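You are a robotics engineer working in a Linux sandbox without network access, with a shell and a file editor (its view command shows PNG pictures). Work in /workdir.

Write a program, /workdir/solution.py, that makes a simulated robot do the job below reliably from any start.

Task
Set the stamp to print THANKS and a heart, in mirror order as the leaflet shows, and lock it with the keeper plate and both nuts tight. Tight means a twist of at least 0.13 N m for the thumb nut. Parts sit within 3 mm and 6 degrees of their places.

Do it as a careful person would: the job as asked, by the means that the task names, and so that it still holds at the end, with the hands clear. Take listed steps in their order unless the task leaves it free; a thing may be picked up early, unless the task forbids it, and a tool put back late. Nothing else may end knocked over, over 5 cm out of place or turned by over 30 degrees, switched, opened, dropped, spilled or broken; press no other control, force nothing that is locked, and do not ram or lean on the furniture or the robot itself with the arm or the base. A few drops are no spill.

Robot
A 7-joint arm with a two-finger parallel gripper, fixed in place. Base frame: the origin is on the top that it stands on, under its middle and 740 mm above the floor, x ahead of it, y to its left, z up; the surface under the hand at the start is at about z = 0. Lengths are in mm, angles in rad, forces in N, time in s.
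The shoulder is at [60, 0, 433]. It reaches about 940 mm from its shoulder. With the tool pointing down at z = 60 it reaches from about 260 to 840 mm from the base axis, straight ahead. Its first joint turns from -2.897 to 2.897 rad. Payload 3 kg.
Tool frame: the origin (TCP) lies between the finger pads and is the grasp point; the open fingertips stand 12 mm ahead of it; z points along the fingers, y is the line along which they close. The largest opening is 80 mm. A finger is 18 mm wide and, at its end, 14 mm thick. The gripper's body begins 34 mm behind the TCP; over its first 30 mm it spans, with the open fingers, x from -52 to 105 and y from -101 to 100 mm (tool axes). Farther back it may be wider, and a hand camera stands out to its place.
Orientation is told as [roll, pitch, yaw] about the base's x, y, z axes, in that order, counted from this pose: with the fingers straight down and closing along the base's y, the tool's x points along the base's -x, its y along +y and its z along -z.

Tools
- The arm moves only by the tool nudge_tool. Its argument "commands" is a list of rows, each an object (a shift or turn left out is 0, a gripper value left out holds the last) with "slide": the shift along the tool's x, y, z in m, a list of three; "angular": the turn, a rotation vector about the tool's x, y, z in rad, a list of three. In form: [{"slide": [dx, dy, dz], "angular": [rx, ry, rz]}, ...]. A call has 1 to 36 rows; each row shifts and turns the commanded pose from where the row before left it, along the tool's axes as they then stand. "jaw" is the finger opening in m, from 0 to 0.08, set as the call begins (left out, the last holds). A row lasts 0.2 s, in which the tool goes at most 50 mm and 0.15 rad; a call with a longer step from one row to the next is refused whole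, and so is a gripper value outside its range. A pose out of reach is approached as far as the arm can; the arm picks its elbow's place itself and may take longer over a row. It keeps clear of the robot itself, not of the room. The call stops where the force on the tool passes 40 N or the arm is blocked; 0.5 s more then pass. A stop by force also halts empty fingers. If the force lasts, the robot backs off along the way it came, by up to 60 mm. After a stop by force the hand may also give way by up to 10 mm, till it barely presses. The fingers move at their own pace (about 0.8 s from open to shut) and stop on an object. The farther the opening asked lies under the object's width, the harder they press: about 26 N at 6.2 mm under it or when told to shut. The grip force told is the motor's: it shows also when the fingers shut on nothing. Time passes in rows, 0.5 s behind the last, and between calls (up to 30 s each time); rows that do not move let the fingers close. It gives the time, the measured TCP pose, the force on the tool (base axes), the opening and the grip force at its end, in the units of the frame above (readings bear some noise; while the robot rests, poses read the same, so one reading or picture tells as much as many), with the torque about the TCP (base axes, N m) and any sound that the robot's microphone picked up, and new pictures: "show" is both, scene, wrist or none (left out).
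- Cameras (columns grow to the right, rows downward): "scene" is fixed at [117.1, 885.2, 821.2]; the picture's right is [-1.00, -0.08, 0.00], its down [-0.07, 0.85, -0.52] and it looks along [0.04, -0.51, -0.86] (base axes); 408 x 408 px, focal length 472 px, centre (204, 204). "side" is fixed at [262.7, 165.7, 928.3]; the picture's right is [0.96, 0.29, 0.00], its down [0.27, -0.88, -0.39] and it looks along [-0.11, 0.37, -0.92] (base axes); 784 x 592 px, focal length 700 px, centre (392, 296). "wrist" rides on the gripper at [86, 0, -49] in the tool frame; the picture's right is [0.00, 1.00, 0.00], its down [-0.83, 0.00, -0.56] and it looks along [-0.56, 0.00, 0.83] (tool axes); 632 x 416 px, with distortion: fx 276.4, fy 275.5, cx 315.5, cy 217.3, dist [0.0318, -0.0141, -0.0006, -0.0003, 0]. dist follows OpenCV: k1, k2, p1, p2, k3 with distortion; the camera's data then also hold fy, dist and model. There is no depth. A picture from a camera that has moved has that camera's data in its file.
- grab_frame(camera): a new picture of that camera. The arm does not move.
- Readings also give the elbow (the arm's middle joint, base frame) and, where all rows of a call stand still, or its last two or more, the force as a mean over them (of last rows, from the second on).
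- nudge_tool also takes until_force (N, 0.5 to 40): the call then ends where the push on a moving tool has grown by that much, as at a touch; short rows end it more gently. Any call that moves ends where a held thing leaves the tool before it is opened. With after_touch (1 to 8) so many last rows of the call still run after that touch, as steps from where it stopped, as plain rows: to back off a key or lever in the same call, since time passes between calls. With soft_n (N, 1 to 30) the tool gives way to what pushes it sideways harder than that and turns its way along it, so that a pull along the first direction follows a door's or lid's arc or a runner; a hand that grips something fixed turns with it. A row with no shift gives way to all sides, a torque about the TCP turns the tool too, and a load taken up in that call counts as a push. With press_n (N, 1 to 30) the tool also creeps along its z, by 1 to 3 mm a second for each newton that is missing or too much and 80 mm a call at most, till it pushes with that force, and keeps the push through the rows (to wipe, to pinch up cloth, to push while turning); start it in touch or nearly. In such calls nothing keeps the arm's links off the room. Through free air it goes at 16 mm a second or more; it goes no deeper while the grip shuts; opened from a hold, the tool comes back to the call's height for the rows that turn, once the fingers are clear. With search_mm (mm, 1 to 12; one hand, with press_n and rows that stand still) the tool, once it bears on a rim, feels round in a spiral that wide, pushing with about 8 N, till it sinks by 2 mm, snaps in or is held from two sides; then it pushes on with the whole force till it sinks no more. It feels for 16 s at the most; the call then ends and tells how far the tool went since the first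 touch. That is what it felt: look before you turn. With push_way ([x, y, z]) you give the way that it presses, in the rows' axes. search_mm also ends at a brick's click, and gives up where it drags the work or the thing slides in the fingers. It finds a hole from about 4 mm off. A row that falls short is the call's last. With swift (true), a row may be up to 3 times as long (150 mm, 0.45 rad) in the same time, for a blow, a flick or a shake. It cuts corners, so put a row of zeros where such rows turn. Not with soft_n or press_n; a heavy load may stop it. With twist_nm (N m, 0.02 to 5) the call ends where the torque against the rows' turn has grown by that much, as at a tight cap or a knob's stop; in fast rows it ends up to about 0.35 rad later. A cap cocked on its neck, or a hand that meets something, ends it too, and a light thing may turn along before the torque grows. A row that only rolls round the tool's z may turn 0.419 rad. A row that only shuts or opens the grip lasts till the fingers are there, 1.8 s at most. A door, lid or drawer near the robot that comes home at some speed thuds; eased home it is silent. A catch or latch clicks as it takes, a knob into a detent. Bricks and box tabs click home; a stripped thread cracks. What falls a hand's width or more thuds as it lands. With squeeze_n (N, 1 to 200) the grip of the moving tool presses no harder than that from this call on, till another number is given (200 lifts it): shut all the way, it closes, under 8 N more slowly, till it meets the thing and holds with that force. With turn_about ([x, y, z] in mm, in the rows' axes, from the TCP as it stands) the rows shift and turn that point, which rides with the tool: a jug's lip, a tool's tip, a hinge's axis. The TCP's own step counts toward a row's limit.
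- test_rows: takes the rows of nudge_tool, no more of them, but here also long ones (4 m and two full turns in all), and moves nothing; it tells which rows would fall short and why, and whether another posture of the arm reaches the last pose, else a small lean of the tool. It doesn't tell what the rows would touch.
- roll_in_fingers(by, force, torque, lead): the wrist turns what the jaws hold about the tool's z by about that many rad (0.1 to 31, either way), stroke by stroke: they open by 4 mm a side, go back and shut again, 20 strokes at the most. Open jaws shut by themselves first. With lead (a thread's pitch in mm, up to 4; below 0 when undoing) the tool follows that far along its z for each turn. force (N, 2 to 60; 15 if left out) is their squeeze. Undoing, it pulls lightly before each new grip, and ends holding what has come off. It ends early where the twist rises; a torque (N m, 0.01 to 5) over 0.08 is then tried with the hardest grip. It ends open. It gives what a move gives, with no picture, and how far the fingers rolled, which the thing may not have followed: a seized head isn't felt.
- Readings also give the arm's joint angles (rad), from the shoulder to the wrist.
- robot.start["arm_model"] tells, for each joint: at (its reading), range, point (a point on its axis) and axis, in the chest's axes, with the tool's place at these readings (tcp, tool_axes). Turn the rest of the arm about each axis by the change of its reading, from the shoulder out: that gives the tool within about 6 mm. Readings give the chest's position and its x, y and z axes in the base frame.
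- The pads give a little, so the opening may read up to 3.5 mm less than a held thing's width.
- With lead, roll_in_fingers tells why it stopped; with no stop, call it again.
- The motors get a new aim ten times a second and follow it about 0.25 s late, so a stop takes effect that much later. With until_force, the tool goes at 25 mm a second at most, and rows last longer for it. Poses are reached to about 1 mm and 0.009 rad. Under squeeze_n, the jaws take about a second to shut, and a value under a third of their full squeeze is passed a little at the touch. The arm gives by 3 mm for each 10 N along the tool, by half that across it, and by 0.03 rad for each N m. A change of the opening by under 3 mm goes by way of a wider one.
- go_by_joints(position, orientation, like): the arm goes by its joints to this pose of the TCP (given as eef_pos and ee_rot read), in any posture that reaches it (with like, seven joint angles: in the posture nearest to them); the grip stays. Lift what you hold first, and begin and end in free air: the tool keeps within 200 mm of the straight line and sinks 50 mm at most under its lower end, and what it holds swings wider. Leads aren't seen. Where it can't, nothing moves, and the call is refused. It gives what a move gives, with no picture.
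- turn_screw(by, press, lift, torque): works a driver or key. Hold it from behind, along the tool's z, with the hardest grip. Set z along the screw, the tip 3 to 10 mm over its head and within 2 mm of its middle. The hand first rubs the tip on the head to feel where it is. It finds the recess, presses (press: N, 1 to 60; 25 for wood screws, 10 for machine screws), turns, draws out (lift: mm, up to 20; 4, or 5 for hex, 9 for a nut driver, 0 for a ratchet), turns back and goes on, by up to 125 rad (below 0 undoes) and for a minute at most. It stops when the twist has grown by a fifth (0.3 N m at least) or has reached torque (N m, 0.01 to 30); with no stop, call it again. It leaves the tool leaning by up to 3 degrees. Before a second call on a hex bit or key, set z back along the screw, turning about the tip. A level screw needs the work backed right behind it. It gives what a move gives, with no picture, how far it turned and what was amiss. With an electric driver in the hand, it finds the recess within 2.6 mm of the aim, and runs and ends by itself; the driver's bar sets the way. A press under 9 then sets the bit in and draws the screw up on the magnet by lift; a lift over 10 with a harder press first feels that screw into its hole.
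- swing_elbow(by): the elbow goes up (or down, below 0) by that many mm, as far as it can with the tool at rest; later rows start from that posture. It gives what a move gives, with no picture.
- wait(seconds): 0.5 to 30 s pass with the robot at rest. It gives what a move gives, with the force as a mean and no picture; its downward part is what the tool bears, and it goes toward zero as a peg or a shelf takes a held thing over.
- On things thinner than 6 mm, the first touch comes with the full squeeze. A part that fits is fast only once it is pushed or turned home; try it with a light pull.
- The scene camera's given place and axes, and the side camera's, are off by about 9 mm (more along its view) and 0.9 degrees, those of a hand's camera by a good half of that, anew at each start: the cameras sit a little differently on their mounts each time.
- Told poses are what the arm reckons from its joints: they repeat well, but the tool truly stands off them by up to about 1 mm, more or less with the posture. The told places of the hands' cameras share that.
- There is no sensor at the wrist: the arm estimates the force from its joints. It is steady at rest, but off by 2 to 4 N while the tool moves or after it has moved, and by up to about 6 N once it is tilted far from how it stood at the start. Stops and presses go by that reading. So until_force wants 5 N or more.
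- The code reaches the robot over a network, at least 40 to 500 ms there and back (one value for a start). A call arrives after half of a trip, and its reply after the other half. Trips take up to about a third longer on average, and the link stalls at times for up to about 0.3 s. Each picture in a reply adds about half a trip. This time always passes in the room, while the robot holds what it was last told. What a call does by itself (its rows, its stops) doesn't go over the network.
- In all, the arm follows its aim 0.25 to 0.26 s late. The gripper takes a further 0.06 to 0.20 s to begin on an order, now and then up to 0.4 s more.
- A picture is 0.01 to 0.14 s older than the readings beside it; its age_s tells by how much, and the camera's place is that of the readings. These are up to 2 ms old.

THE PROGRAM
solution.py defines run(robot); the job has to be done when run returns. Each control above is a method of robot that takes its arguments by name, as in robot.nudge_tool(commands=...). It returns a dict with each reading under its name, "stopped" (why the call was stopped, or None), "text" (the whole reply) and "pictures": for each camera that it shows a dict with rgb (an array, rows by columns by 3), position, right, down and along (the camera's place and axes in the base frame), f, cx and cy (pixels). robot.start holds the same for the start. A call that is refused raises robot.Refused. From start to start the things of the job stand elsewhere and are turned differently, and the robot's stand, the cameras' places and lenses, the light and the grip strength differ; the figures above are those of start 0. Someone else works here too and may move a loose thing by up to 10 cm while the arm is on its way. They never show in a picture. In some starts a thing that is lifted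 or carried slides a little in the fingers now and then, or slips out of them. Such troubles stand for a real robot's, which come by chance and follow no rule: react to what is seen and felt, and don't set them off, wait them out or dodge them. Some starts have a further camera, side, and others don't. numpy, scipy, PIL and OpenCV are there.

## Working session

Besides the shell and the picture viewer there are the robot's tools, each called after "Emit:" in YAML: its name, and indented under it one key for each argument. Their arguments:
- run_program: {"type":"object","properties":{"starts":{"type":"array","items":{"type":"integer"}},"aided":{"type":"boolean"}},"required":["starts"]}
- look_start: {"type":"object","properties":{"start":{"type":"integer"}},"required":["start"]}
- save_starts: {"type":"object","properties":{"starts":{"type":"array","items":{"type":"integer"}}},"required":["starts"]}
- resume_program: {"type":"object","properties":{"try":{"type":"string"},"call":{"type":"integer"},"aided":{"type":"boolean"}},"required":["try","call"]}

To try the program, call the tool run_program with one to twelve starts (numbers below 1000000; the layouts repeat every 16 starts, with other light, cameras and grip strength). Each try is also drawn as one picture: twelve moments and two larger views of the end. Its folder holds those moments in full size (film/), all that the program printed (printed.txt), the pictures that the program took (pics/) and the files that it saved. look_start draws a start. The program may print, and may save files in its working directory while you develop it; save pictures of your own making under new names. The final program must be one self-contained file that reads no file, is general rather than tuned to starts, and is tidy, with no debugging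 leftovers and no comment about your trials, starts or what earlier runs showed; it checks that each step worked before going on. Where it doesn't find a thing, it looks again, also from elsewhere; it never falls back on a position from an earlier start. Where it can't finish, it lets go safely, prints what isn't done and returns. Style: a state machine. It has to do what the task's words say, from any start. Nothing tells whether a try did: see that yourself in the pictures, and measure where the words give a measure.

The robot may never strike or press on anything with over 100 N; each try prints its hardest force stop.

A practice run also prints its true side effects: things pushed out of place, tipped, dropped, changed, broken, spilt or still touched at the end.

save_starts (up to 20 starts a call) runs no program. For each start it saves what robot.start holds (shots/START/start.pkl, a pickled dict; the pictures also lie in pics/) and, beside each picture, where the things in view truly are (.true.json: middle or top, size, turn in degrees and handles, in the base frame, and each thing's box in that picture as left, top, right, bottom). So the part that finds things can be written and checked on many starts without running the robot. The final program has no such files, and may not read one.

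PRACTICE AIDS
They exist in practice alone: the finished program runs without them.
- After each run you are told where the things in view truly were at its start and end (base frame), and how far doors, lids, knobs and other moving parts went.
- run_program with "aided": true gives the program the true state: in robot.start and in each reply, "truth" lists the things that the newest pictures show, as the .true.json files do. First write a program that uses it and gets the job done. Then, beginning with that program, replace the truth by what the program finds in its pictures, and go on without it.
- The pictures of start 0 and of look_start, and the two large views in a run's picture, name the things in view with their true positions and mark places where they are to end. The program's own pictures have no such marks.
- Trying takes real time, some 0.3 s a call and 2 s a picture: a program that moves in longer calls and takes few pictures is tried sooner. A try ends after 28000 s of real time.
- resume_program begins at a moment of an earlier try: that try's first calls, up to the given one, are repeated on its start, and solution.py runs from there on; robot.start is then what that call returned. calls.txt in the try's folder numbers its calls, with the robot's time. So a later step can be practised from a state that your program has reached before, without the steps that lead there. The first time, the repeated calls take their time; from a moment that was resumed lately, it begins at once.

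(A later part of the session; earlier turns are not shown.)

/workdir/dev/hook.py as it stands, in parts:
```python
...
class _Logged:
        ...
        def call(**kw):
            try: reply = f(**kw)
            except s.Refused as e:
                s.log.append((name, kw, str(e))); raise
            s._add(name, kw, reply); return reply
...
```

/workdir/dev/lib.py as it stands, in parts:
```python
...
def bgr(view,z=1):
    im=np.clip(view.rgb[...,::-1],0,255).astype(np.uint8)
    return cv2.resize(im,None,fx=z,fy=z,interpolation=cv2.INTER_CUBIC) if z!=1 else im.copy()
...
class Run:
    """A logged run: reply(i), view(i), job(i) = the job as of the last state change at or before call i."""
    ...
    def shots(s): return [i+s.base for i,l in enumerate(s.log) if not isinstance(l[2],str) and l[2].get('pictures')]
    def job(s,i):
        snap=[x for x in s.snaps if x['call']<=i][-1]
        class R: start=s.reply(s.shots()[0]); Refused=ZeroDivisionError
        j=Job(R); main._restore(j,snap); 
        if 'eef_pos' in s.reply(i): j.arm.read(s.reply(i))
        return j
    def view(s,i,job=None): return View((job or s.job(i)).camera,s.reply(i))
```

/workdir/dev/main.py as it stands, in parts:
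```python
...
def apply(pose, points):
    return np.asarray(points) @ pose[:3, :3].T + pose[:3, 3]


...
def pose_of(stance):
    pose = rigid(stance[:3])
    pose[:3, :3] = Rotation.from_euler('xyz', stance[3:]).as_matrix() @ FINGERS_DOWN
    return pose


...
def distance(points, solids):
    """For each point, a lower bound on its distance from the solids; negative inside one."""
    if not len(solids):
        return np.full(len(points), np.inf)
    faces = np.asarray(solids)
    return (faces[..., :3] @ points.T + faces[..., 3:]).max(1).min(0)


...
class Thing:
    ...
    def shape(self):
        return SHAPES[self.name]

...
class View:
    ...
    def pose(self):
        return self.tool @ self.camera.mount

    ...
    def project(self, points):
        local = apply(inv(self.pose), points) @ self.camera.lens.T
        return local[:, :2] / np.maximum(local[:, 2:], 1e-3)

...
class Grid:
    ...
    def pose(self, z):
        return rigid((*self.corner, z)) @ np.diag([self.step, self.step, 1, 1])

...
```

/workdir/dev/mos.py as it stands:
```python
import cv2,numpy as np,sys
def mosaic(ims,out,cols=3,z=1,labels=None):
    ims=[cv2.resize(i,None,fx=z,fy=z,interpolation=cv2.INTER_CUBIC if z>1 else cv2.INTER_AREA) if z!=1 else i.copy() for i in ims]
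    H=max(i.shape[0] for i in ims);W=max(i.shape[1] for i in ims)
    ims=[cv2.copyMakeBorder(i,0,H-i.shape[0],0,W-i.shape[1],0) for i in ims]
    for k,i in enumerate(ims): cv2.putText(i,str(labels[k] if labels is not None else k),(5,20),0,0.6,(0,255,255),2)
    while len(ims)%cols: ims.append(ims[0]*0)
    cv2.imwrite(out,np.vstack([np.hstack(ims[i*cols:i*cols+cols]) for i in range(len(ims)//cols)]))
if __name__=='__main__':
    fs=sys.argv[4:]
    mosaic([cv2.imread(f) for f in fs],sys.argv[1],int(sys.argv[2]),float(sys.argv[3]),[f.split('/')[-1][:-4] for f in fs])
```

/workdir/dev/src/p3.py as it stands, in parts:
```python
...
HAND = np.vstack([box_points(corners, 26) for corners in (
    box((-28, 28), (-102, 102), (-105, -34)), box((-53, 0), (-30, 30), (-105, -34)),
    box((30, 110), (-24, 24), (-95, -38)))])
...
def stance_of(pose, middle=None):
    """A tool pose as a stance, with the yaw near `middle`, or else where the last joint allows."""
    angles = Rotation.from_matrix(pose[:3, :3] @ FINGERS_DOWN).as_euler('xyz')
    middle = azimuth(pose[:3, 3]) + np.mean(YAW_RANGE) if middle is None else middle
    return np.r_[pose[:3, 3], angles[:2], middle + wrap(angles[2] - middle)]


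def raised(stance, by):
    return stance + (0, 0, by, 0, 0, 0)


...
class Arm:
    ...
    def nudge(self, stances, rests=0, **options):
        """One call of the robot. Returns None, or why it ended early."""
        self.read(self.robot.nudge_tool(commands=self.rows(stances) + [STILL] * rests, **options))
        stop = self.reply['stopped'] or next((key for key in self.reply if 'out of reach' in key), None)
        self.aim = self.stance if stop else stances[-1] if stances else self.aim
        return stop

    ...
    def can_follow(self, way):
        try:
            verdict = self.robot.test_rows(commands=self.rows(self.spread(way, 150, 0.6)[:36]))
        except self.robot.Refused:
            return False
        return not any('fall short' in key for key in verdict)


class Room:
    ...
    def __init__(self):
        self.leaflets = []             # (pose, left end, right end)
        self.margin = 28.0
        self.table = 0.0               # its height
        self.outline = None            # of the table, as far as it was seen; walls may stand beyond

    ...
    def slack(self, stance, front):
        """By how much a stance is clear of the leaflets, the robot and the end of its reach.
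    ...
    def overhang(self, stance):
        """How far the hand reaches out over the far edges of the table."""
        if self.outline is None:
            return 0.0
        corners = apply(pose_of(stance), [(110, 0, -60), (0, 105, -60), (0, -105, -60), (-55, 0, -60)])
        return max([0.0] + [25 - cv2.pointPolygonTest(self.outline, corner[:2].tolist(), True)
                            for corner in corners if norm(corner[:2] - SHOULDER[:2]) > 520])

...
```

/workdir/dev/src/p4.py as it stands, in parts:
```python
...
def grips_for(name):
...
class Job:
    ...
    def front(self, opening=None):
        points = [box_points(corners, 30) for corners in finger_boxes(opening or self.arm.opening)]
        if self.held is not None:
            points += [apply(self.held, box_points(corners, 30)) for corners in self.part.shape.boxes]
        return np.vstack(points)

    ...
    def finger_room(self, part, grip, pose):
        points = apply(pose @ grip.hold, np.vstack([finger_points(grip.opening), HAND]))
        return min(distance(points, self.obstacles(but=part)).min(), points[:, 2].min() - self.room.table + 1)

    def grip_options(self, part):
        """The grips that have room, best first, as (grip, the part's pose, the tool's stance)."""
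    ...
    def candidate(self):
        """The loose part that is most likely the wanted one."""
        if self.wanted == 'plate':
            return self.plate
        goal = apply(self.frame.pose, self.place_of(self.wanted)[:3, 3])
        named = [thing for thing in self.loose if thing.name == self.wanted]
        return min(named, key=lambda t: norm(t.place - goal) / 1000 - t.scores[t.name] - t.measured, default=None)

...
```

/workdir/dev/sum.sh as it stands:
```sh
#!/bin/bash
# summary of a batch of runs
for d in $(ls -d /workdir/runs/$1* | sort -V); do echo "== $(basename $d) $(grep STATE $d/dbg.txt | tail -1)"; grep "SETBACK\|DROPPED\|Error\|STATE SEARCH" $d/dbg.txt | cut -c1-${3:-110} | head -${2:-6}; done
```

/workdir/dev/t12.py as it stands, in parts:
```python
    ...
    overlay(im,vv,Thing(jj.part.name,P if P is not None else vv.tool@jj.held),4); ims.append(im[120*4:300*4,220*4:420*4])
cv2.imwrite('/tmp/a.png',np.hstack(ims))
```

Emit:
run_program:
  starts: [0,1,2,3,4,5,6,7]

```text
start 0: the program ran to its end; ended at 751 s after 406 calls; force stops 0; side effects: none; picture: runs/018_start0/film.png
truly, at the start (base frame, mm): stamp frame middle [55.0, 495.0, 14.0], turned 43.0 degrees; letter t block middle [-93.0, 341.0, 13.0], turned 156.0 degrees; letter h block middle [274.0, 478.0, 13.0], turned 168.0 degrees; letter a block middle [-121.0, 439.0, 13.0], turned 164.0 degrees; letter n block middle [357.0, 388.0, 13.0], turned -107.0 degrees; letter k block middle [-59.0, 397.0, 13.0], turned -144.0 degrees; letter s block middle [190.0, 709.0, 13.0], turned 139.0 degrees; heart block middle [-78.0, 479.0, 13.0], turned -110.0 degrees; keeper plate middle [77.0, 392.0, 15.0], turned 44.0 degrees; thumb nut middle [-31.0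, 513.0, 6.0], turned -39.0 degrees; thumb nut middle [329.0, 608.0, 6.0], turned -148.0 degrees; leaflet middle [-104.0, 669.0, 133.0], turned 42.0 degrees; plate rest middle [77.0, 392.0, 6.0], turned 44.0 degrees; tall diamond tile middle [-240.0, 296.0, 11.0], turned 50.0 degrees; low diamond tile middle [-183.0, 240.0, 7.0], turned 38.0 degrees; tall diamond tile middle [-127.0, 183.0, 11.0], turned 47.0 degrees
truly, at the end (base frame, mm): stamp frame middle [55.0, 495.0, 14.0], turned 43.0 degrees; letter t block middle [95.0, 532.0, 21.0], turned 43.0 degrees; letter h block middle [82.0, 520.0, 21.0], turned -137.0 degrees; letter a block middle [69.0, 508.0, 21.0], turned 43.0 degrees; letter n block middle [55.0, 496.0, 21.0], turned -137.0 degrees; letter k block middle [42.0, 484.0, 21.0], turned 43.0 degrees; letter s block middle [28.0, 471.0, 21.0], turned 43.0 degrees; heart block middle [26.0, 579.0, 13.0], turned -150.0 degrees; keeper plate middle [77.0, 392.0, 15.0], turned 44.0 degrees; thumb nut middle [-31.0, 513.0, 6.0], turned -39.0 degrees; thumb nut middle [329.0, 608.0, 6.0], turned -148.0 degrees; leaflet middle [-104.0, 669.0, 133.0], turned 42.0 degrees; plate rest middle [77.0, 392.0, 6.0], turned 44.0 degrees; tall diamond tile middle [-240.0, 296.0, 11.0], turned 50.0 degrees; low diamond tile middle [-183.0, 240.0, 7.0], turned 38.0 degrees
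SET_BLOCK (H): stopped in row 10: the held thing left the tool; the commanded pose is now the measured one
Not done: heart, plate, the first nut, the second nut

start 1: the program ran to its end; ended at 72 s after 35 calls; force stops 0; side effects: none; picture: runs/018_start1/film.png
truly, at the start (base frame, mm): stamp frame middle [347.0, 314.0, 14.0], turned -1.0 degrees; letter t block middle [55.0, 478.0, 13.0], turned -177.0 degrees; letter h block middle [306.0, 102.0, 13.0], turned -112.0 degrees; letter a block middle [163.0, 390.0, 13.0], turned 40.0 degrees; letter n block middle [443.0, 67.0, 13.0], turned 151.0 degrees; letter k block middle [338.0, 386.0, 13.0], turned -47.0 degrees; letter s block middle [579.0, 265.0, 13.0], turned -158.0 degrees; heart block middle [256.0, 396.0, 13.0], turned 113.0 degrees; keeper plate middle [343.0, 217.0, 15.0], turned 3.0 degrees; thumb nut middle [146.0, 297.0, 6.0], turned 129.0 degrees; thumb nut middle [503.0, 344.0, 6.0], turned 102.0 degrees
truly, at the end (base frame, mm): stamp frame middle [347.0, 314.0, 14.0], turned -1.0 degrees; letter t block middle [55.0, 478.0, 13.0], turned -177.0 degrees; letter h block middle [306.0, 102.0, 13.0], turned -112.0 degrees; letter a block middle [163.0, 390.0, 13.0], turned 40.0 degrees; letter n block middle [443.0, 67.0, 13.0], turned 151.0 degrees; letter k block middle [338.0, 386.0, 13.0], turned -47.0 degrees; letter s block middle [579.0, 265.0, 13.0], turned -158.0 degrees; heart block middle [256.0, 396.0, 13.0], turned 113.0 degrees; keeper plate middle [343.0, 217.0, 15.0], turned 3.0 degrees; thumb nut middle [146.0, 297.0, 6.0], turned 129.0 degrees; thumb nut middle [503.0, 344.0, 6.0], turned 102.0 degrees; plate rest middle [343.0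, 217.0, 6.0], turned 3.0 degrees; leaflet middle [364.0, 546.0, 133.0], turned 2.0 degrees
APPROACH (T): no grip has room
APPROACH (T): no grip has room
APPROACH (T): no grip has room
APPROACH (T): no grip has room
APPROACH (T): no grip has room
APPROACH (T): no grip has room
APPROACH (T): no grip has room
APPROACH (T): no grip has room
APPROACH (T): no grip has room
APPROACH (T): no grip has room
Not done: T, H, A, N, K, S, heart, plate, the first nut, the second nut

start 2: the program ran to its end; ended at 238 s after 151 calls; force stops 0; side effects: none; picture: runs/018_start2/film.png
truly, at the start (base frame, mm): stamp frame middle [158.0, 600.0, 14.0], turned -131.0 degrees; letter t block middle [241.0, 556.0, 13.0], turned -173.0 degrees; letter h block middle [310.0, 734.0, 13.0], turned -26.0 degrees; letter a block middle [41.0, 433.0, 13.0], turned -29.0 degrees; letter n block middle [460.0, 638.0, 13.0], turned 47.0 degrees; letter k block middle [-49.0, 389.0, 13.0], turned 9.0 degrees; letter s block middle [245.0, 802.0, 13.0], turned -144.0 degrees; heart block middle [-178.0, 432.0, 13.0], turned 4.0 degrees; keeper plate middle [297.0, 470.0, 15.0], turned 28.0 degrees; thumb nut middle [183.0, 314.0, 6.0], turned 31.0 degrees; thumb nut middle [294.0, 610.0, 6.0], turned 128.0 degrees; leaflet middle [-24.0, 683.0, 133.0], turned 52.0 degrees; plate rest middle [297.0, 470.0, 6.0], turned 28.0 degrees; tall diamond tile middle [-134.0, 332.0, 11.0], turned 50.0 degrees; low diamond tile middle [-77.0, 275.0, 7.0], turned 38.0 degrees; tall diamond tile middle [-21.0, 218.0, 11.0], turned 47.0 degrees
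truly, at the end (base frame, mm): stamp frame middle [158.0, 600.0, 14.0], turned -131.0 degrees; letter t block middle [194.0, 642.0, 21.0], turned 49.0 degrees; letter h block middle [182.0, 628.0, 21.0], turned -131.0 degrees; letter a block middle [170.0, 614.0, 21.0], turned 49.0 degrees; letter n block middle [159.0, 601.0, 21.0], turned -131.0 degrees; letter k block middle [147.0, 587.0, 21.0], turned 49.0 degrees; letter s block middle [245.0, 802.0, 13.0], turned -144.0 degrees; heart block middle [-178.0, 432.0, 13.0], turned 4.0 degrees; keeper plate middle [297.0, 470.0, 15.0], turned 28.0 degrees; thumb nut middle [183.0, 314.0, 6.0], turned 31.0 degrees; thumb nut middle [294.0, 610.0, 6.0], turned 128.0 degrees; leaflet middle [-24.0, 683.0, 133.0], turned 52.0 degrees; plate rest middle [297.0, 470.0, 6.0], turned 28.0 degrees
APPROACH (S): no grip has room
APPROACH (S): no grip has room
APPROACH (S): no grip has room
APPROACH (S): no grip has room
APPROACH (S): no grip has room
APPROACH (S): no grip has room
APPROACH (S): no grip has room
APPROACH (S): no grip has room
APPROACH (S): no grip has room
APPROACH (S): no grip has room
Not done: S, heart, plate, the first nut, the second nut

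start 3: the program ran to its end; ended at 778 s after 535 calls; force stops 0; side effects: none; picture: runs/018_start3/film.png
truly, at the start (base frame, mm): stamp frame middle [143.0, 507.0, 14.0], turned 42.0 degrees; letter t block middle [41.0, 533.0, 13.0], turned -180.0 degrees; letter h block middle [391.0, 646.0, 13.0], turned -44.0 degrees; letter a block middle [91.0, 578.0, 13.0], turned 70.0 degrees; letter n block middle [313.0, 340.0, 13.0], turned 70.0 degrees; letter k block middle [-62.0, 420.0, 13.0], turned 164.0 degrees; letter s block middle [247.0, 681.0, 13.0], turned -140.0 degrees; heart block middle [-24.0, 463.0, 13.0], turned 39.0 degrees; keeper plate middle [263.0, 486.0, 15.0], turned 39.0 degrees; thumb nut middle [340.0, 406.0, 6.0], turned 139.0 degrees; thumb nut middle [129.0, 632.0, 6.0], turned 128.0 degrees; plate rest middle [263.0, 486.0, 6.0], turned 39.0 degrees
truly, at the end (base frame, mm): stamp frame middle [143.0, 507.0, 14.0], turned 42.0 degrees; letter t block middle [184.0, 543.0, 21.0], turned 41.0 degrees; letter h block middle [171.0, 531.0, 21.0], turned 41.0 degrees; letter a block middle [157.0, 519.0, 21.0], turned 41.0 degrees; letter n block middle [143.0, 508.0, 21.0], turned 42.0 degrees; letter k block middle [130.0, 495.0, 21.0], turned 41.0 degrees; letter s block middle [116.0, 483.0, 21.0], turned 41.0 degrees; heart block middle [102.0, 470.0, 21.0], turned 42.0 degrees; keeper plate middle [143.0, 507.0, 16.0], turned 42.0 degrees; thumb nut middle [68.0, 440.0, 24.0], turned 127.0 degrees; thumb nut middle [218.0, 573.0, 24.0], turned 116.0 degrees; plate rest middle [263.0, 485.0, 6.0], turned 39.0 degrees; leaflet middle [-7.0, 709.0, 133.0], turned 52.0 degrees; low diamond tile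 middle [-77.0, 275.0, 7.0], turned 38.0 degrees; tall diamond tile middle [-134.0, 332.0, 11.0], turned 50.0 degrees; tall diamond tile middle [-21.0, 218.0, 11.0], turned 47.0 degrees
SET_BLOCK (K): the block does not go into the pocket
The stamp is set and locked.

start 4: the program ran to its end; ended at 506 s after 326 calls; force stops 0; side effects: none; picture: runs/018_start4/film.png
truly, at the start (base frame, mm): stamp frame middle [32.0, 437.0, 14.0], turned 46.0 degrees; letter t block middle [-325.0, 448.0, 13.0], turned -48.0 degrees; letter h block middle [195.0, 572.0, 13.0], turned 34.0 degrees; letter a block middle [-83.0, 440.0, 13.0], turned 18.0 degrees; letter n block middle [252.0, 517.0, 13.0], turned 23.0 degrees; letter k block middle [-108.0, 259.0, 13.0], turned 15.0 degrees; letter s block middle [121.0, 563.0, 13.0], turned -119.0 degrees; heart block middle [33.0, 535.0, 13.0], turned -166.0 degrees; keeper plate middle [119.0, 367.0, 15.0], turned 46.0 degrees; thumb nut middle [-158.0, 334.0, 6.0], turned 20.0 degrees; thumb nut middle [254.0, 416.0, 6.0], turned -65.0 degrees; plate rest middle [119.0, 367.0, 6.0], turned 46.0 degrees
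truly, at the end (base frame, mm): stamp frame middle [32.0, 437.0, 14.0], turned 46.0 degrees; letter t block middle [70.0, 477.0, 21.0], turned 46.0 degrees; letter h block middle [58.0, 464.0, 21.0], turned -134.0 degrees; letter a block middle [45.0, 451.0, 21.0], turned 46.0 degrees; letter n block middle [32.0, 436.0, 21.0], turned -134.0 degrees; letter k block middle [-108.0, 260.0, 13.0], turned 15.0 degrees; letter s block middle [121.0, 563.0, 13.0], turned -119.0 degrees; heart block middle [33.0, 535.0, 13.0], turned -166.0 degrees; keeper plate middle [119.0, 367.0, 15.0], turned 46.0 degrees; thumb nut middle [-158.0, 334.0, 6.0], turned 20.0 degrees; thumb nut middle [254.0, 416.0, 6.0], turned -65.0 degrees; tall diamond tile middle [-162.0, 148.0, 11.0], turned 47.0 degrees; low diamond tile middle [-218.0, 204.0, 7.0], turned 38.0 degrees; tall diamond tile middle [-275.0, 261.0, 11.0], turned 50.0 degrees; tall diamond tile middle [-233.0, 77.0, 11.0], turned 53.0 degrees; low diamond tile middle [-289.0, 134.0, 7.0], turned 41.0 degrees
PUT_ASIDE (K): no free spot
PUT_ASIDE (K): no free spot
PUT_ASIDE (K): no free spot
PUT_ASIDE (K): no free spot
PUT_ASIDE (K): no free spot
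PUT_ASIDE (K): no free spot
PUT_ASIDE (K): no free spot
PUT_ASIDE (K): no free spot
PUT_ASIDE (K): no free spot
PUT_ASIDE (K): no free spot
PUT_ASIDE (K): no free spot
PUT_ASIDE (K): no free spot
Not done: K, S, heart, plate, the first nut, the second nut

start 5: the program ran to its end; ended at 111 s after 61 calls; force stops 0; side effects: none; picture: runs/018_start5/film.png
truly, at the start (base frame, mm): stamp frame middle [46.0, 396.0, 14.0], turned 40.0 degrees; letter t block middle [-37.0, 253.0, 13.0], turned 125.0 degrees; letter h block middle [84.0, 559.0, 13.0], turned 173.0 degrees; letter a block middle [32.0, 502.0, 13.0], turned 128.0 degrees; letter n block middle [142.0, 576.0, 13.0], turned 42.0 degrees; letter k block middle [203.0, 235.0, 13.0], turned -129.0 degrees; letter s block middle [315.0, 370.0, 13.0], turned 165.0 degrees; heart block middle [-18.0, 448.0, 13.0], turned -23.0 degrees; keeper plate middle [165.0, 344.0, 15.0], turned 43.0 degrees; thumb nut middle [-92.0, 277.0, 6.0], turned 74.0 degrees; thumb nut middle [215.0, 503.0, 6.0], turned -5.0 degrees; leaflet middle [-120.0, 587.0, 133.0], turned 44.0 degrees; plate rest middle [165.0, 344.0, 6.0], turned 43.0 degrees; tall diamond tile middle [-240.0, 226.0, 11.0], turned 50.0 degrees; low diamond tile middle [-183.0, 169.0, 7.0], turned 38.0 degrees
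truly, at the end (base frame, mm): stamp frame middle [46.0, 396.0, 14.0], turned 40.0 degrees; letter t block middle [7.0, 220.0, 13.0], turned -89.0 degrees; letter h block middle [84.0, 559.0, 13.0], turned 173.0 degrees; letter a block middle [32.0, 502.0, 13.0], turned 128.0 degrees; letter n block middle [142.0, 576.0, 13.0], turned 42.0 degrees; letter k block middle [203.0, 235.0, 13.0], turned -129.0 degrees; letter s block middle [315.0, 370.0, 13.0], turned 165.0 degrees; heart block middle [-18.0, 448.0, 13.0], turned -23.0 degrees; keeper plate middle [165.0, 344.0, 15.0], turned 43.0 degrees; thumb nut middle [-92.0, 277.0, 6.0], turned 74.0 degrees; thumb nut middle [215.0, 503.0, 6.0], turned -5.0 degrees; plate rest middle [165.0, 344.0, 6.0], turned 43.0 degrees
PUT_ASIDE (T): stopped in row 11: the held thing left the tool; the commanded pose is now the measured one
APPROACH (T): no grip has room
APPROACH (T): no grip has room
RECOVER (T): out of reach, approached as far as the arm can
RECOVER (T): out of reach, approached as far as the arm can
RECOVER (T): out of reach, approached as far as the arm can
RECOVER (T): out of reach, approached as far as the arm can
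RECOVER (T): out of reach, approached as far as the arm can
RECOVER (T): out of reach, approached as far as the arm can
Not done: T, H, A, N, K, S, heart, plate, the first nut, the second nut
GIVE_UP (T): out of reach, approached as far as the arm can

start 6: the program ran to its end; ended at 716 s after 499 calls; force stops 0; side effects: none; picture: runs/018_start6/film.png
truly, at the start (base frame, mm): stamp frame middle [57.0, 458.0, 14.0], turned 45.0 degrees; letter t block middle [-158.0, 398.0, 13.0], turned 99.0 degrees; letter h block middle [222.0, 343.0, 13.0], turned 30.0 degrees; letter a block middle [-44.0, 515.0, 13.0], turned 155.0 degrees; letter n block middle [330.0, 586.0, 13.0], turned 2.0 degrees; letter k block middle [-80.0, 335.0, 13.0], turned 58.0 degrees; letter s block middle [120.0, 626.0, 13.0], turned -179.0 degrees; heart block middle [-110.0, 475.0, 13.0], turned 102.0 degrees; keeper plate middle [131.0, 420.0, 15.0], turned 45.0 degrees; thumb nut middle [7.0, 541.0, 6.0], turned -58.0 degrees; thumb nut middle [199.0, 587.0, 6.0], turned 75.0 degrees; plate rest middle [131.0, 420.0, 6.0], turned 45.0 degrees; leaflet middle [-122.0, 684.0, 133.0], turned 46.0 degrees
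truly, at the end (base frame, mm): stamp frame middle [59.0, 456.0, 14.0], turned 45.0 degrees; letter t block middle [97.0, 496.0, 21.0], turned 46.0 degrees; letter h block middle [85.0, 483.0, 21.0], turned 45.0 degrees; letter a block middle [72.0, 470.0, 21.0], turned 45.0 degrees; letter n block middle [59.0, 457.0, 21.0], turned 45.0 degrees; letter k block middle [46.0, 444.0, 21.0], turned 45.0 degrees; letter s block middle [34.0, 431.0, 21.0], turned -135.0 degrees; heart block middle [21.0, 418.0, 21.0], turned 45.0 degrees; keeper plate middle [59.0, 457.0, 16.0], turned 45.0 degrees; thumb nut middle [130.0, 527.0, 24.0], turned -91.0 degrees; thumb nut middle [-11.0, 386.0, 24.0], turned 73.0 degrees; plate rest middle [132.0, 420.0, 6.0], turned 45.0 degrees; leaflet middle [-122.0, 684.0, 133.0], turned 46.0 degrees; low diamond tile middle [-183.0, 240.0, 7.0], turned 38.0 degrees; tall diamond tile middle [-240.0, 296.0, 11.0], turned 50.0 degrees; low diamond tile middle [-254.0, 169.0, 7.0], turned 41.0 degrees
GRIP (nut): the fingers shut to 19.5 mm
GRIP (nut): the fingers shut to 19.5 mm
The stamp is set and locked.

start 7: the program ran to its end; ended at 229 s after 106 calls; force stops 1, the hardest at 47 N; side effects: none; picture: runs/018_start7/film.png
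truly, at the start (base frame, mm): stamp frame middle [107.0, 461.0, 14.0], turned 48.0 degrees; letter t block middle [-32.0, 365.0, 13.0], turned 96.0 degrees; letter h block middle [238.0, 661.0, 13.0], turned -145.0 degrees; letter a block middle [72.0, 539.0, 13.0], turned -39.0 degrees; letter n block middle [251.0, 501.0, 13.0], turned -158.0 degrees; letter k block middle [-118.0, 401.0, 13.0], turned -119.0 degrees; letter s block middle [306.0, 353.0, 13.0], turned -81.0 degrees; heart block middle [-117.0, 295.0, 13.0], turned 151.0 degrees; keeper plate middle [87.0, 309.0, 15.0], turned 46.0 degrees; thumb nut middle [118.0, 611.0, 6.0], turned 161.0 degrees; thumb nut middle [216.0, 619.0, 6.0], turned -131.0 degrees; plate rest middle [87.0, 309.0, 6.0], turned 46.0 degrees; leaflet middle [-22.0, 674.0, 133.0], turned 41.0 degrees
truly, at the end (base frame, mm): stamp frame middle [107.0, 462.0, 14.0], turned 48.0 degrees; letter t block middle [143.0, 503.0, 21.0], turned 48.0 degrees; letter h block middle [175.0, 408.0, 13.0], turned 103.0 degrees; letter a block middle [72.0, 539.0, 13.0], turned -39.0 degrees; letter n block middle [251.0, 501.0, 13.0], turned -158.0 degrees; letter k block middle [-118.0, 401.0, 13.0], turned -119.0 degrees; letter s block middle [306.0, 353.0, 13.0], turned -81.0 degrees; heart block middle [-117.0, 295.0, 13.0], turned 151.0 degrees; keeper plate middle [87.0, 309.0, 15.0], turned 46.0 degrees; thumb nut middle [118.0, 611.0, 6.0], turned 161.0 degrees; thumb nut middle [216.0, 619.0, 6.0], turned -131.0 degrees
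SET_BLOCK (H): stopped in row 18: the held thing left the tool; the commanded pose is now the measured one
SEARCH (H): stopped in row 25: the force on the tool passed its limit at 47 N (the readings are from after the stop); the commanded pose is now the measured one
Not done: H, A, N, K, S, heart, plate, the first nut, the second nut
```

```bash
cd /workdir; dev/sum.sh 018
```

```text
== 018_start0 [404] STATE GIVE_UP heart 747.4
[38] SETBACK stopped in row 10: the held thing left the tool; the commanded pose is now the measured one
[39]    DROPPED [140.31 505.47  45.     1.  ]
[40] STATE SEARCH H 94.9
== 018_start1 [33] STATE GIVE_UP T 69.1
[15] SETBACK no grip has room
[17] SETBACK no grip has room
[19] SETBACK no grip has room
[21] SETBACK no grip has room
[23] SETBACK no grip has room
[25] SETBACK no grip has room
== 018_start2 [149] STATE GIVE_UP S 235.6
[96] STATE SEARCH K 166.3
[98] STATE SEARCH K 168.7
[129] SETBACK no grip has room
[131] SETBACK no grip has room
[133] SETBACK no grip has room
[135] SETBACK no grip has room
== 018_start3 [533] STATE INSPECT nut 776.5
[149] SETBACK the block does not go into the pocket
== 018_start4 [323] STATE GIVE_UP K 497.4
[290] SETBACK no free spot
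[293] SETBACK no free spot
[296] SETBACK no free spot
[299] SETBACK no free spot
[302] SETBACK no free spot
[305] SETBACK no free spot
== 018_start5 [59] STATE GIVE_UP T 108.8
[23] SETBACK stopped in row 11: the held thing left the tool; the commanded pose is now the measured one
[24]    DROPPED [125.93 270.74  46.82   1.  ]
[25] STATE SEARCH T 64.6
[27] STATE SEARCH T 66.9
[29] STATE SEARCH T 70.6
[31] STATE SEARCH T 73.5
== 018_start6 [497] STATE INSPECT nut 713.9
[175] SETBACK the fingers shut to 19.5 mm
[343] SETBACK the fingers shut to 19.5 mm
== 018_start7 [104] STATE GIVE_UP H 224.9
[55] SETBACK stopped in row 18: the held thing left the tool; the commanded pose is now the measured one
[56]    DROPPED [152.31 475.13  45.47   1.  ]
[57] STATE SEARCH H 126.2
[59] STATE SEARCH H 128.7
[61] STATE SEARCH H 133.1
[63] STATE SEARCH H 136.4
```

```bash
cd /workdir; d=runs/018_start0; sed -n '/STATE APPROACH heart/,$p' $d/dbg.txt | grep "grip\|aside" | head -8 | cut -c1-120; echo; d=runs/018_start4;  sed -n '/STATE APPROACH K/,$p' $d/dbg.txt | grep "grip\|aside" | head -8| cut -c1-120; grep "aside\|grip" $d/dbg.txt | wc -l;  echo; sed -n '/STATE APPROACH K/,/SETBACK/p' runs/018_start3/dbg.txt | tail -16 | cut -c1-120; echo; sed -n '/DROPPED/,$p' runs/018_start7/dbg.txt | grep -v STATE | head -20 | cut -c1-130; echo;  sed -n '/CHOOSE/,$p' runs/018_start5/dbg.txt | grep -v STATE | head -20 | cut -c1-130
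```

```text
[130]    grip [-77.84 479.72  21.4    0.     0.     2.81] False 35.7 0.0 3
[140]    aside [ 59.31 607.22   0.4 ] [ 59.77 606.89  21.5    0.     0.     2.52]
[145]    grip [ 58.84 607.63  21.4    0.     0.     2.52] False 35.7 0.0 3
[153]    aside [ 27.31 579.22   0.4 ] [ 26.94 579.45  20.8    0.     0.     2.6 ]
[158]    grip [ 28.09 579.    21.4    0.     0.     2.6 ] False 35.7 0.0 3
[164]    aside [ 27.31 579.22   0.4 ] [ 27.14 579.33  21.     0.     0.     2.59]
[169]    grip [ 27.06 578.77  21.4    0.     0.     2.59] False 35.7 0.0 3
[176]    aside [ 27.31 579.22   0.4 ] [ 27.2  579.3   21.4    0.     0.     2.57]

[284]    grip [-108.51  258.85   23.91    0.      0.72    1.83] False 35.7 2.16 3
41

[524]    refit frame [-0.19 -0.08 -0.   -0.   -0.    0.26] 0.62
[528]    refit frame [-0.56  0.12 -0.   -0.   -0.   -0.06] 0.82
[532]    twist 0.18 [0.12 0.16 0.22] [19.7 19.7 19.8 20.4 20.8 21.  21.1 20.8 20.4 19.8 19.8 20.4 20.8 21.  21.1 20.8 20
[533] STATE CHOOSE nut 776.5
[533] STATE INSPECT nut 776.5
[535]    refit frame [-0.26 -0.6  -0.01 -0.   -0.   -0.21] 0.81
[535]    final T [55.15  0.03  7.87  0.21  0.11 -0.12] 0.98
[535]    final H [37.08  0.03  7.83  0.08  0.07 -0.64] 0.92
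[535]    final A [19.49 -0.07  8.02 -0.11 -0.36  0.33] 0.88
[535]    final N [ 1.42  0.52  7.93  0.01 -0.59  1.12] 0.93
[535]    final K [-16.98   0.34   7.47  -0.24  -0.2   -0.9 ] 0.91
[535]    final S [-35.66   0.5    7.59  -0.14  -0.43   0.54] 0.86
[535]    final heart [-55.     0.52   7.5   -0.28  -0.15  -0.31] 0.93
[535]    final plate [-0.03  0.16 13.59 -0.08  0.2   0.05] 0.99
[535]    final nut [100.04  -0.12  18.92   0.01  -0.1   -0.  ] 0.93
[535]    final nut [-100.04   -0.08   18.72   -0.     -0.03   -0.  ] 0.89

[56]    DROPPED [152.31 475.13  45.47   1.  ]
[61]    measure A 0.88 [ 71.23 539.95   0.06] -39.24 [0.89]
[61]    measure nut 1.0 [216.2  619.81   0.06] 0.0 [0.95]
[61]    measure nut 1.0 [117.55 612.3    0.06] 0.0 [0.96]
[63]    measure S 0.85 [304.75 353.46   0.06] 98.09 [0.97]
[63]    measure N 0.79 [250.48 501.77   0.06] 22.83 [0.95]
[69]    measure N 0.85 [250.12 501.07   0.06] 22.58 [0.94]
[71]    measure nut 1.0 [117.53 611.76   0.06] -0.0 [0.75]
[71]    measure nut 1.0 [215.25 619.51   0.06] 0.0 [0.47]
[73]    measure heart 0.94 [-117.89  295.11    0.06] 149.66 [0.91]
[75]    measure S 0.91 [305.2  352.78   0.06] 97.71 [0.86]
[79]    measure K 0.9 [-118.32  400.14    0.07] -118.77 [0.95]
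[91]    measure heart 0.94 [-117.18  293.93    0.06] 150.8 [0.95]
[99] SETBACK stopped in row 25: the force on the tool passed its limit at 47 N (the readings are from after the stop); the command

[16]    grip [-37.28 252.99  30.47   0.     0.72   1.87] False 45.1 5.28 4
[17]    measure T 0.88 [-37.42 252.95   0.02] 125.12 [0.96]
[21]    shut [-0.48 -0.45 -0.47  0.    0.    0.  ] 21.1 32.6
[22]    aside [278.28 288.05   0.02] [278.04 287.77  30.    -0.     0.72   0.87]
[23] SETBACK stopped in row 11: the held thing left the tool; the commanded pose is now the measured one
[24]    DROPPED [125.93 270.74  46.82   1.  ]
[27]    measure K 0.92 [203.21 236.07   0.02] -129.01 [0.91]
[29]    measure K 0.92 [202.87 235.36   0.02] -128.83 [0.93]
[31]    measure heart 0.94 [-18.16 448.45   0.02] -23.19 [0.86]
[31]    measure A 0.92 [ 31.77 501.76   0.02] 127.57 [0.93]
[31]    measure N 0.9 [142.44 576.51   0.02] 42.4 [0.92]
[31]    measure H 0.89 [ 84.25 558.96   0.02] 172.66 [0.97]
[33]    measure S 0.88 [315.58 369.65   0.02] 165.06 [0.94]
[33]    measure K 0.79 [202.54 234.76   0.02] -129.04 [0.86]
[35]    measure heart 0.97 [-17.78 448.58   0.02] -22.16 [0.98]
[35]    measure nut 1.0 [-92.78 278.02   0.02] -0.0 [0.43]
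[37]    measure S 0.9 [315.73 369.9    0.02] 164.73 [1.0]
[37]    measure K 0.89 [202.36 235.26   0.02] -128.91 [0.88]
[39]    measure A 0.94 [ 31.92 501.61   0.02] 127.95 [0.94]
[39]    measure N 0.92 [142.72 576.23   0.02] 42.66 [0.92]
```

```bash
cd /workdir/dev; cat > show.py <<'EOF'
"""show.py RUN zoom cols call[:x,y,z[:half]] ... -> /tmp/a.png"""
from lib import *
R=Run(sys.argv[1]); z=float(sys.argv[2]); ims=[]
for a in sys.argv[4:]:
    p=a.split(':'); i=int(p[0]); v=R.view(i); im=bgr(v)
    if len(p)>1:
        u=v.project(np.array([eval(p[1])],float))[0]; h=int(p[2]) if len(p)>2 else 60
        im=cv2.getRectSubPix(im,(2*h,2*h),tuple(u.tolist()))
    im=cv2.resize(im,None,fx=z,fy=z,interpolation=cv2.INTER_CUBIC); cv2.putText(im,str(i),(3,14),0,.5,(0,255,255)); ims.append(im)
c=int(sys.argv[3]); H=max(i.shape[0] for i in ims); W=max(i.shape[1] for i in ims)
out=np.zeros((H*((len(ims)+c-1)//c),W*c,3),np.uint8)
for k,im in enumerate(ims): out[k//c*H:k//c*H+im.shape[0],k%c*W:k%c*W+im.shape[1]]=im
cv2.imwrite('/tmp/a.png',out); print(R.shots())
EOF
python3 show.py 018_start7 3 3 59:175,408,12 61:175,408,12 63:175,408,12; cp /tmp/a.png /tmp/b.png;  python3 show.py 018_start5 3 3 27:7,220,12 29:7,220,12 31:7,220,12; python3 -c "
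import cv2,numpy as np
cv2.imwrite('/tmp/a.png',np.vstack([cv2.imread('/tmp/b.png'),cv2.imread('/tmp/a.png')]))"; sed -n '/STATE SET_BLOCK K/,/SETBACK/p' ../runs/018_start3/dbg.txt | head -16 | cut -c1-120;  tail -12 ../runs/018_start5/dbg.txt | cut -c1-120
```

```text
[0, 2, 3, 4, 5, 6, 7, 9, 11, 13, 15, 17, 26, 35, 37, 48, 55, 59, 61, 63, 65, 67, 69, 71, 73, 75, 77, 79, 81, 89, 91, 93, 95, 97, 99, 104]
[0, 2, 3, 4, 5, 6, 7, 9, 11, 13, 15, 17, 27, 29, 31, 33, 35, 37, 39, 41, 45]
[129] STATE SET_BLOCK K 212.8
[131]    load [-0.32 -0.13  0.52 -0.01 -0.17  0.01] 0.82 21.4
[131]    refit frame [-0.03 -0.18 -0.01  0.   -0.   -0.04] 0.78
[135]    above [-19.94   0.16  17.28] 0.18
[136]    down True [-20.08   0.15  11.88] [-0.7, -0.5, 1.9]
[137]    above [-19.38   0.87  17.18] 0.07
[138]    down True [-19.31   0.97  17.08] [-1.1, 0.3, 2.4]
[139]    above [-19.31  -0.84  17.07] -0.28
[140]    down True [-19.77  -0.3   11.97] [-0.9, 1.5, 2.8]
[144]    above [-20.08   0.24  16.89] 0.18
[145]    down True [-19.82   0.53  11.89] [0.7, 0.5, 3.1]
[148]    above [-18.38   0.3   16.87] 0.18
[149]    down True [-18.24   0.31  11.87] [-0.7, 1.1, 3.1]
[149] SETBACK the block does not go into the pocket
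[165] STATE SET_BLOCK K 257.1
[167]    load [-0.83 -0.09  0.54  0.09 -0.22 -0.04] 0.8 21.4
[49] STATE RECOVER T 99.5
[51] SETBACK out of reach, approached as far as the arm can
[51] STATE RECOVER T 101.4
[53] SETBACK out of reach, approached as far as the arm can
[53] STATE RECOVER T 103.1
[55] SETBACK out of reach, approached as far as the arm can
[55] STATE RECOVER T 105.3
[57] SETBACK out of reach, approached as far as the arm can
[57] STATE RECOVER T 107.0
[59] SETBACK out of reach, approached as far as the arm can
[59] STATE GIVE_UP T 108.8
[61] SETBACK out of reach, approached as far as the arm can
```

View /tmp/a.png

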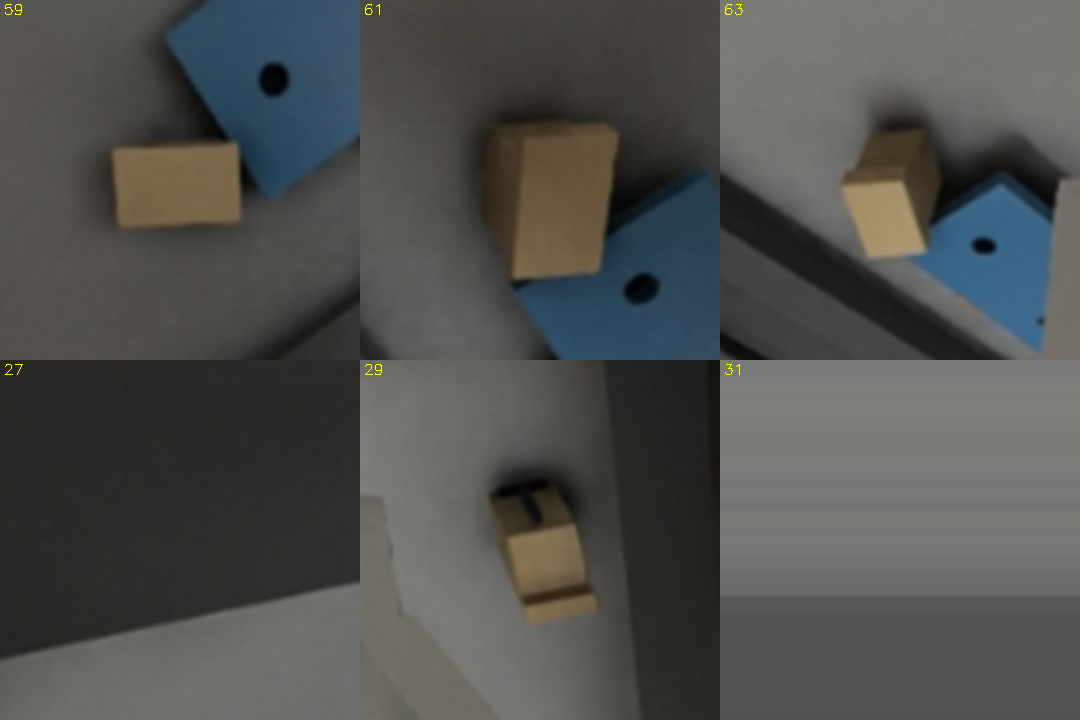

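```bash
cd /workdir/dev; cat > t13.py <<'EOF'
from lib import *
R=Run(sys.argv[1]); i=int(sys.argv[2]); j=R.job(i)
print('leaflets',[apply(p,[(l,0,0),(r,0,0)])[:,:2].round().ravel() for p,l,r in j.room.leaflets],'stance',j.arm.stance)
part=j.candidate(); print(part.name,part.place,part.measured)
opts=list(j.grip_options(part)); print(len(opts))
for g,p,s in opts[:int(sys.argv[3])]:
    ways=list(itertools.islice(j.room.ways(j.arm.stance,raised(s,50),j.front(g.opening)),3))
    print(s,g.direct,round(j.room.slack(s,j.front(g.opening))),round(j.room.overhang(s)),len(ways))
for k in range(i+1,i+int(sys.argv[4])+1):
    n,kw,r=R.log[k]
    print(k,n,len(kw.get('commands',[])),r if isinstance(r,str) else r['text'][:330].replace('\n',' | ') if n=='test_rows' else '')
EOF
python3 t13.py 018_start1 15 4 0;  python3 t13.py 018_start2 129 4 0; grep -n "leaflets\|found\|loose" ../runs/018_start1/dbg.txt | cut -c1-400
```

```text
leaflets [array([143., 438., 595., 457.]), array([-467.,  441.,  -47.,  434.])] stance [320.4 295.8 119.7  -0.    0.4   3.9]
T [ 54.18 477.92   0.24] False
0
leaflets [array([-82., 443., 182., 780.]), array([-485.,   46., -191.,  346.])] stance [146.2  585.5   91.9   -0.     0.     0.86]
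S [244.56 802.16   0.06] True
0
4:[7]    found [346.93 319.43   0.  ] [342.93 219.43  12.  ] [(array([-14., 432.]), 2, 173, 611), (array([  8., 431.]), -1, -474, -54)]
7:[15]    leaflets [array([143., 438., 595., 457.]), array([-467.,  441.,  -47.,  434.])]
17:[15]    loose [('S', [580.0, 266.0], False), ('H', [306.0, 102.0], False), ('N', [444.0, 68.0], False), ('nut', [146.0, 297.0], False), ('A', [162.0, 391.0], False), ('T', [54.0, 478.0], False), ('nut', [503.0, 345.0], True), ('heart', [255.0, 397.0], True), ('K', [338.0, 386.0], True)]
```

```bash
cd /workdir/dev; cat > t14.py <<'EOF'
from lib import *
R=Run('018_start1'); j=R.job(15); part=j.candidate()
for g in grips_for('T'):
    if g.cost==0:
        s=stance_of(part.pose@g.hold); pose=pose_of(s); hand=apply(pose,np.vstack([HAND,j.front(g.opening)]))
        print(s,j.room.slack(s,j.front(g.opening)),[distance(hand,[x]).min().round() for x in j.room.solids])
best=sorted(((round(j.room.slack(stance_of(part.pose@g.hold),j.front(g.opening)),1),stance_of(part.pose@g.hold)) for g in grips_for('T')),key=lambda t:-t[0]); print(best[:2])
R=Run('018_start2'); j=R.job(129); part=j.candidate()
best=sorted(((round(j.room.slack(stance_of(part.pose@g.hold),j.front(g.opening)),1),j.finger_room(part,g,part.pose).round(1),stance_of(part.pose@g.hold)) for g in grips_for('T')),key=lambda t:-t[0]); print(*best[:24:4],sep='\n')
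EOF
python3 t14.py; python3 show.py 018_start1 1 2 6 7 >/dev/null; python3 -c "
import cv2,numpy as np
a=cv2.imread('/tmp/a.png'); b=cv2.imread('/workdir/shots/1/pics/000_scene.png'); b=cv2.resize(b,(416,416)); cv2.imwrite('/tmp/a.png',np.hstack([a,b]))"
```

```text
[ 56.18 478.1   21.24   0.     0.     3.23] -38.02970333224883 [np.float64(-24.0), np.float64(47.0)]
[ 54.18 477.92  21.24   0.     0.     4.8 ] -28.7139543173422 [np.float64(-15.0), np.float64(-4.0)]
[ 56.18 478.1   21.24   0.     0.     0.09] -23.54588753552234 [np.float64(30.0), np.float64(-10.0)]
[ 54.18 477.92  21.24   0.     0.     1.66] -28.7139543173422 [np.float64(-15.0), np.float64(-4.0)]
[(np.float64(-5.8), array([ 54.18, 477.92,  27.74,   0.  ,   0.  ,   0.39])), (np.float64(-5.8), array([ 54.18, 477.92,  27.74,   0.  ,   0.  ,   0.39]))]
(np.float64(-9.0), np.float64(16.5), array([244.56, 802.16,  30.4 ,  -0.  ,   0.5 ,   3.8 ]))
(np.float64(-14.3), np.float64(16.5), array([244.56, 802.16,  29.41,  -0.  ,   0.25,   4.1 ]))
(np.float64(-15.6), np.float64(16.5), array([244.56, 802.16,  30.4 ,  -0.  ,   0.5 ,   3.5 ]))
(np.float64(-16.3), np.float64(10.0), array([244.56, 802.16,  22.91,   0.  ,  -0.25,   0.96]))
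(np.float64(-17.8), np.float64(16.5), array([244.56, 802.16,  29.41,  -0.  ,  -0.25,   1.93]))
(np.float64(-19.7), np.float64(10.0), array([244.56, 802.16,  22.91,  -0.  ,  -0.25,   1.93]))
```

View /tmp/a.png

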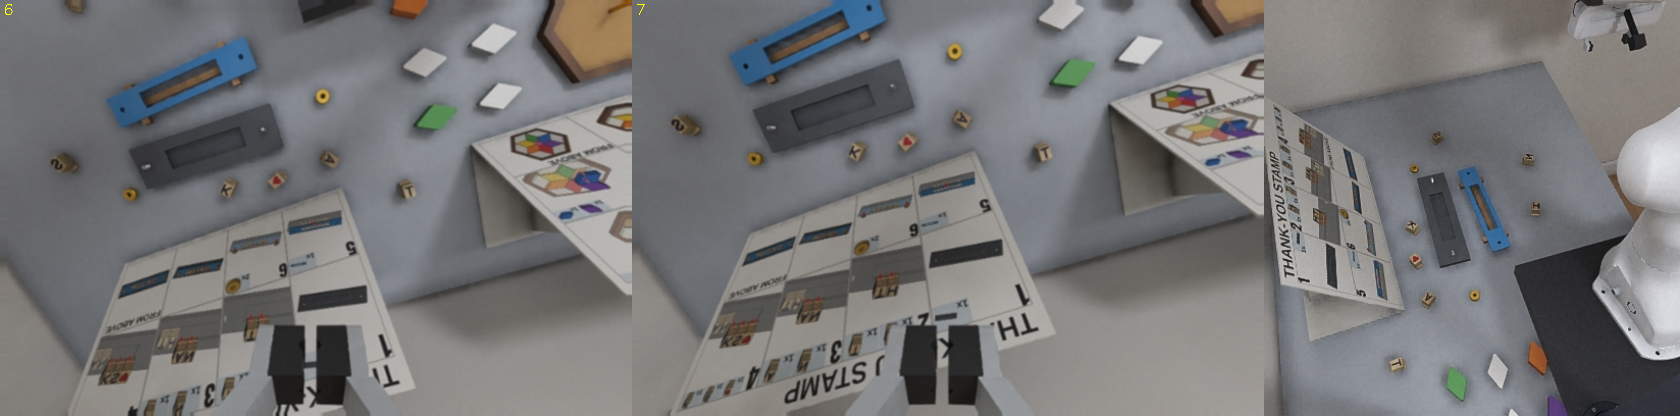

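```bash
cd /workdir/dev; cat > calls.py <<'EOF'
from lib import *
R=Run(sys.argv[1])
for k in range(int(sys.argv[2]),int(sys.argv[3])+1):
    n,kw,r=R.log[k-R.base]
    if isinstance(r,str): print(k,n,'REFUSED',r[:200]); continue
    if n=='test_rows': print(k,n,len(kw['commands']),{a:str(b)[:260] for a,b in r.items() if a not in('text','stopped','pictures','clock') and ('fall' in a or 'post' in a)})
    else: print(k,n,len(kw.get('commands',[])),r['eef_pos'],r['ee_rot'],r['joint angles'],r['elbow'],r['ft_force'],(r['stopped'] or '')[:50],[str(r[a])[:150] for a in r if 'reach' in a])
EOF
python3 calls.py 018_start4 284 293; echo; python3 calls.py 018_start5 21 23;  python3 calls.py 018_start5 40 49; echo; python3 calls.py 018_start7 95 99
```

```text
284 test_rows 6 {}
285 nudge_tool 13 [-108.3, 258.6, 73.5] [-0.005, 0.716, 1.827] [1.436, 0.668, 0.524, 2.433, -0.288, 0.867, 0.426] [53.0, 255.0, 637.0] [0.3, -0.4, 0.9]  []
286 nudge_tool 4 [-108.8, 260.3, 49.2] [-0.005, 0.717, 1.826] [1.468, 0.744, 0.482, 2.393, -0.323, 0.834, 0.442] [50.2, 270.1, 616.0] [1.8, 0.4, 0.3]  []
287 nudge_tool 11 [-108.8, 260.1, 23.0] [-0.005, 0.717, 1.827] [1.499, 0.819, 0.44, 2.351, -0.356, 0.799, 0.454] [45.1, 284.1, 593.9] [0.6, 0.6, -1.5]  []
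288 nudge_tool 2 [-108.7, 260.4, 22.5] [-0.005, 0.716, 1.826] [1.499, 0.82, 0.44, 2.351, -0.356, 0.798, 0.454] [45.1, 284.1, 593.9] [1.4, 0.3, -0.4]  []
289 nudge_tool 2 [-108.8, 260.2, 23.4] [-0.005, 0.716, 1.826] [1.497, 0.817, 0.442, 2.353, -0.356, 0.799, 0.454] [45.0, 282.7, 595.0] [1.3, 0.6, 0.2]  []
290 nudge_tool 1 [-108.8, 260.2, 23.3] [-0.005, 0.716, 1.826] [1.497, 0.817, 0.442, 2.353, -0.356, 0.799, 0.454] [45.0, 282.7, 595.0] [1.6, -0.1, 0.6]  []
291 nudge_tool 1 [-108.8, 260.2, 23.3] [-0.005, 0.716, 1.826] [1.497, 0.817, 0.442, 2.353, -0.356, 0.799, 0.454] [45.0, 282.7, 595.0] [1.2, -0.1, 0.2]  []
292 nudge_tool 3 [-108.6, 259.9, 67.9] [-0.005, 0.717, 1.826] [1.44, 0.688, 0.517, 2.421, -0.298, 0.862, 0.431] [53.1, 259.0, 630.8] [1.4, -0.6, 0.5]  []
293 nudge_tool 1 [-108.7, 259.9, 67.9] [-0.005, 0.715, 1.826] [1.44, 0.688, 0.517, 2.421, -0.3, 0.862, 0.431] [53.0, 258.9, 632.0] [1.4, -0.9, 0.5]  []

21 nudge_tool 1 [-37.9, 252.5, 30.0] [0.005, 0.723, 1.888] [1.147, 0.848, 0.569, 2.429, -0.7, 0.888, 0.532] [136.0, 276.2, 590.1] [-0.5, -1.8, 2.9]  []
22 test_rows 6 {}
23 nudge_tool 20 [126.8, 271.0, 77.0] [0.007, 0.719, 1.352] [0.679, 0.632, 0.527, 2.496, -0.482, 0.902, 0.344] [224.0, 185.0, 646.0] [0.6, -2.0, 1.8] stopped in row 11: the held thing left the tool; t []
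40 test_rows 5 {}
41 nudge_tool 14 [-88.7, 247.6, 155.0] [0.002, -0.15, -2.437] [0.771, 0.215, 1.066, 2.998, -0.457, 0.117, -1.557] [86.0, 125.9, 733.0] [-0.8, 0.7, 0.7]  []
42 test_rows 5 {'would fall short': "row 2, 3, 4, 5 (row 2: the arm would meet the robot's body; short by 108.0 mm and 0.105 rad; another posture of the arm reaches the last pose)"}
43 test_rows 6 {'would fall short': "row 2, 3, 4, 5, 6 (row 2: the arm would meet the robot's body; short by 108.0 mm and 0.0 rad; another posture of the arm reaches the last pose)"}
44 test_rows 6 {}
45 nudge_tool 17 [234.2, 218.6, 165.4] [0.003, 0.145, -2.295] [0.372, 0.113, 0.18, 2.887, -1.794, -0.019, -1.644] [163.0, 55.9, 738.2] [-1.1, 1.2, 1.0]  []
46 nudge_tool 1 [234.2, 218.7, 165.3] [0.003, 0.145, -2.295] [0.372, 0.113, 0.18, 2.887, -1.794, -0.019, -1.642] [163.0, 55.9, 738.2] [-0.8, 0.9, 0.8]  []
47 nudge_tool 2 [233.7, 219.0, 184.8] [0.0, 0.155, -2.295] [0.611, -0.028, -0.049, 3.033, -1.269, -0.044, -2.155] [123.0, 39.2, 751.1] [1.1, 0.3, -0.6]  []
48 nudge_tool 1 [233.8, 219.1, 184.8] [0.002, 0.155, -2.295] [0.609, -0.028, -0.047, 3.033, -1.269, -0.044, -2.154] [123.0, 39.2, 751.1] [1.0, 0.0, -0.6]  []
49 nudge_tool 2 [233.7, 218.8, 185.8] [0.002, 0.155, -2.295] [0.614, -0.035, -0.049, 3.04, -1.239, -0.042, -2.182] [121.1, 38.0, 752.0] [0.4, 0.3, -0.5]  ['row 1 (row 1: joint 4 at its end (1 is at the shoulder); short by 19.0 mm and 0.0 rad)']

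95 nudge_tool 11 [429.0, 626.4, 180.1] [0.005, 0.45, -2.976] [0.469, 1.004, 0.796, 1.569, -1.401, 0.941, -1.417] [298.9, 187.0, 554.1] [0.0, -1.3, -0.6]  []
96 test_rows 4 {}
97 nudge_tool 9 [255.4, 796.7, 179.5] [0.002, 0.452, -2.683] [0.963, 1.29, 0.826, 1.0, -1.372, 1.065, -1.674] [192.1, 296.9, 467.2] [1.7, -0.6, -0.9]  []
98 test_rows 10 {}
99 nudge_tool 27 [-329.5, 447.1, 170.4] [0.007, -0.103, -2.354] [1.215, 1.091, 1.134, 1.951, -1.121, 0.974, -1.025] [93.0, 304.2, 548.0] [-0.7, -0.9, 0.3] stopped in row 25: the force on the tool passed it []
```

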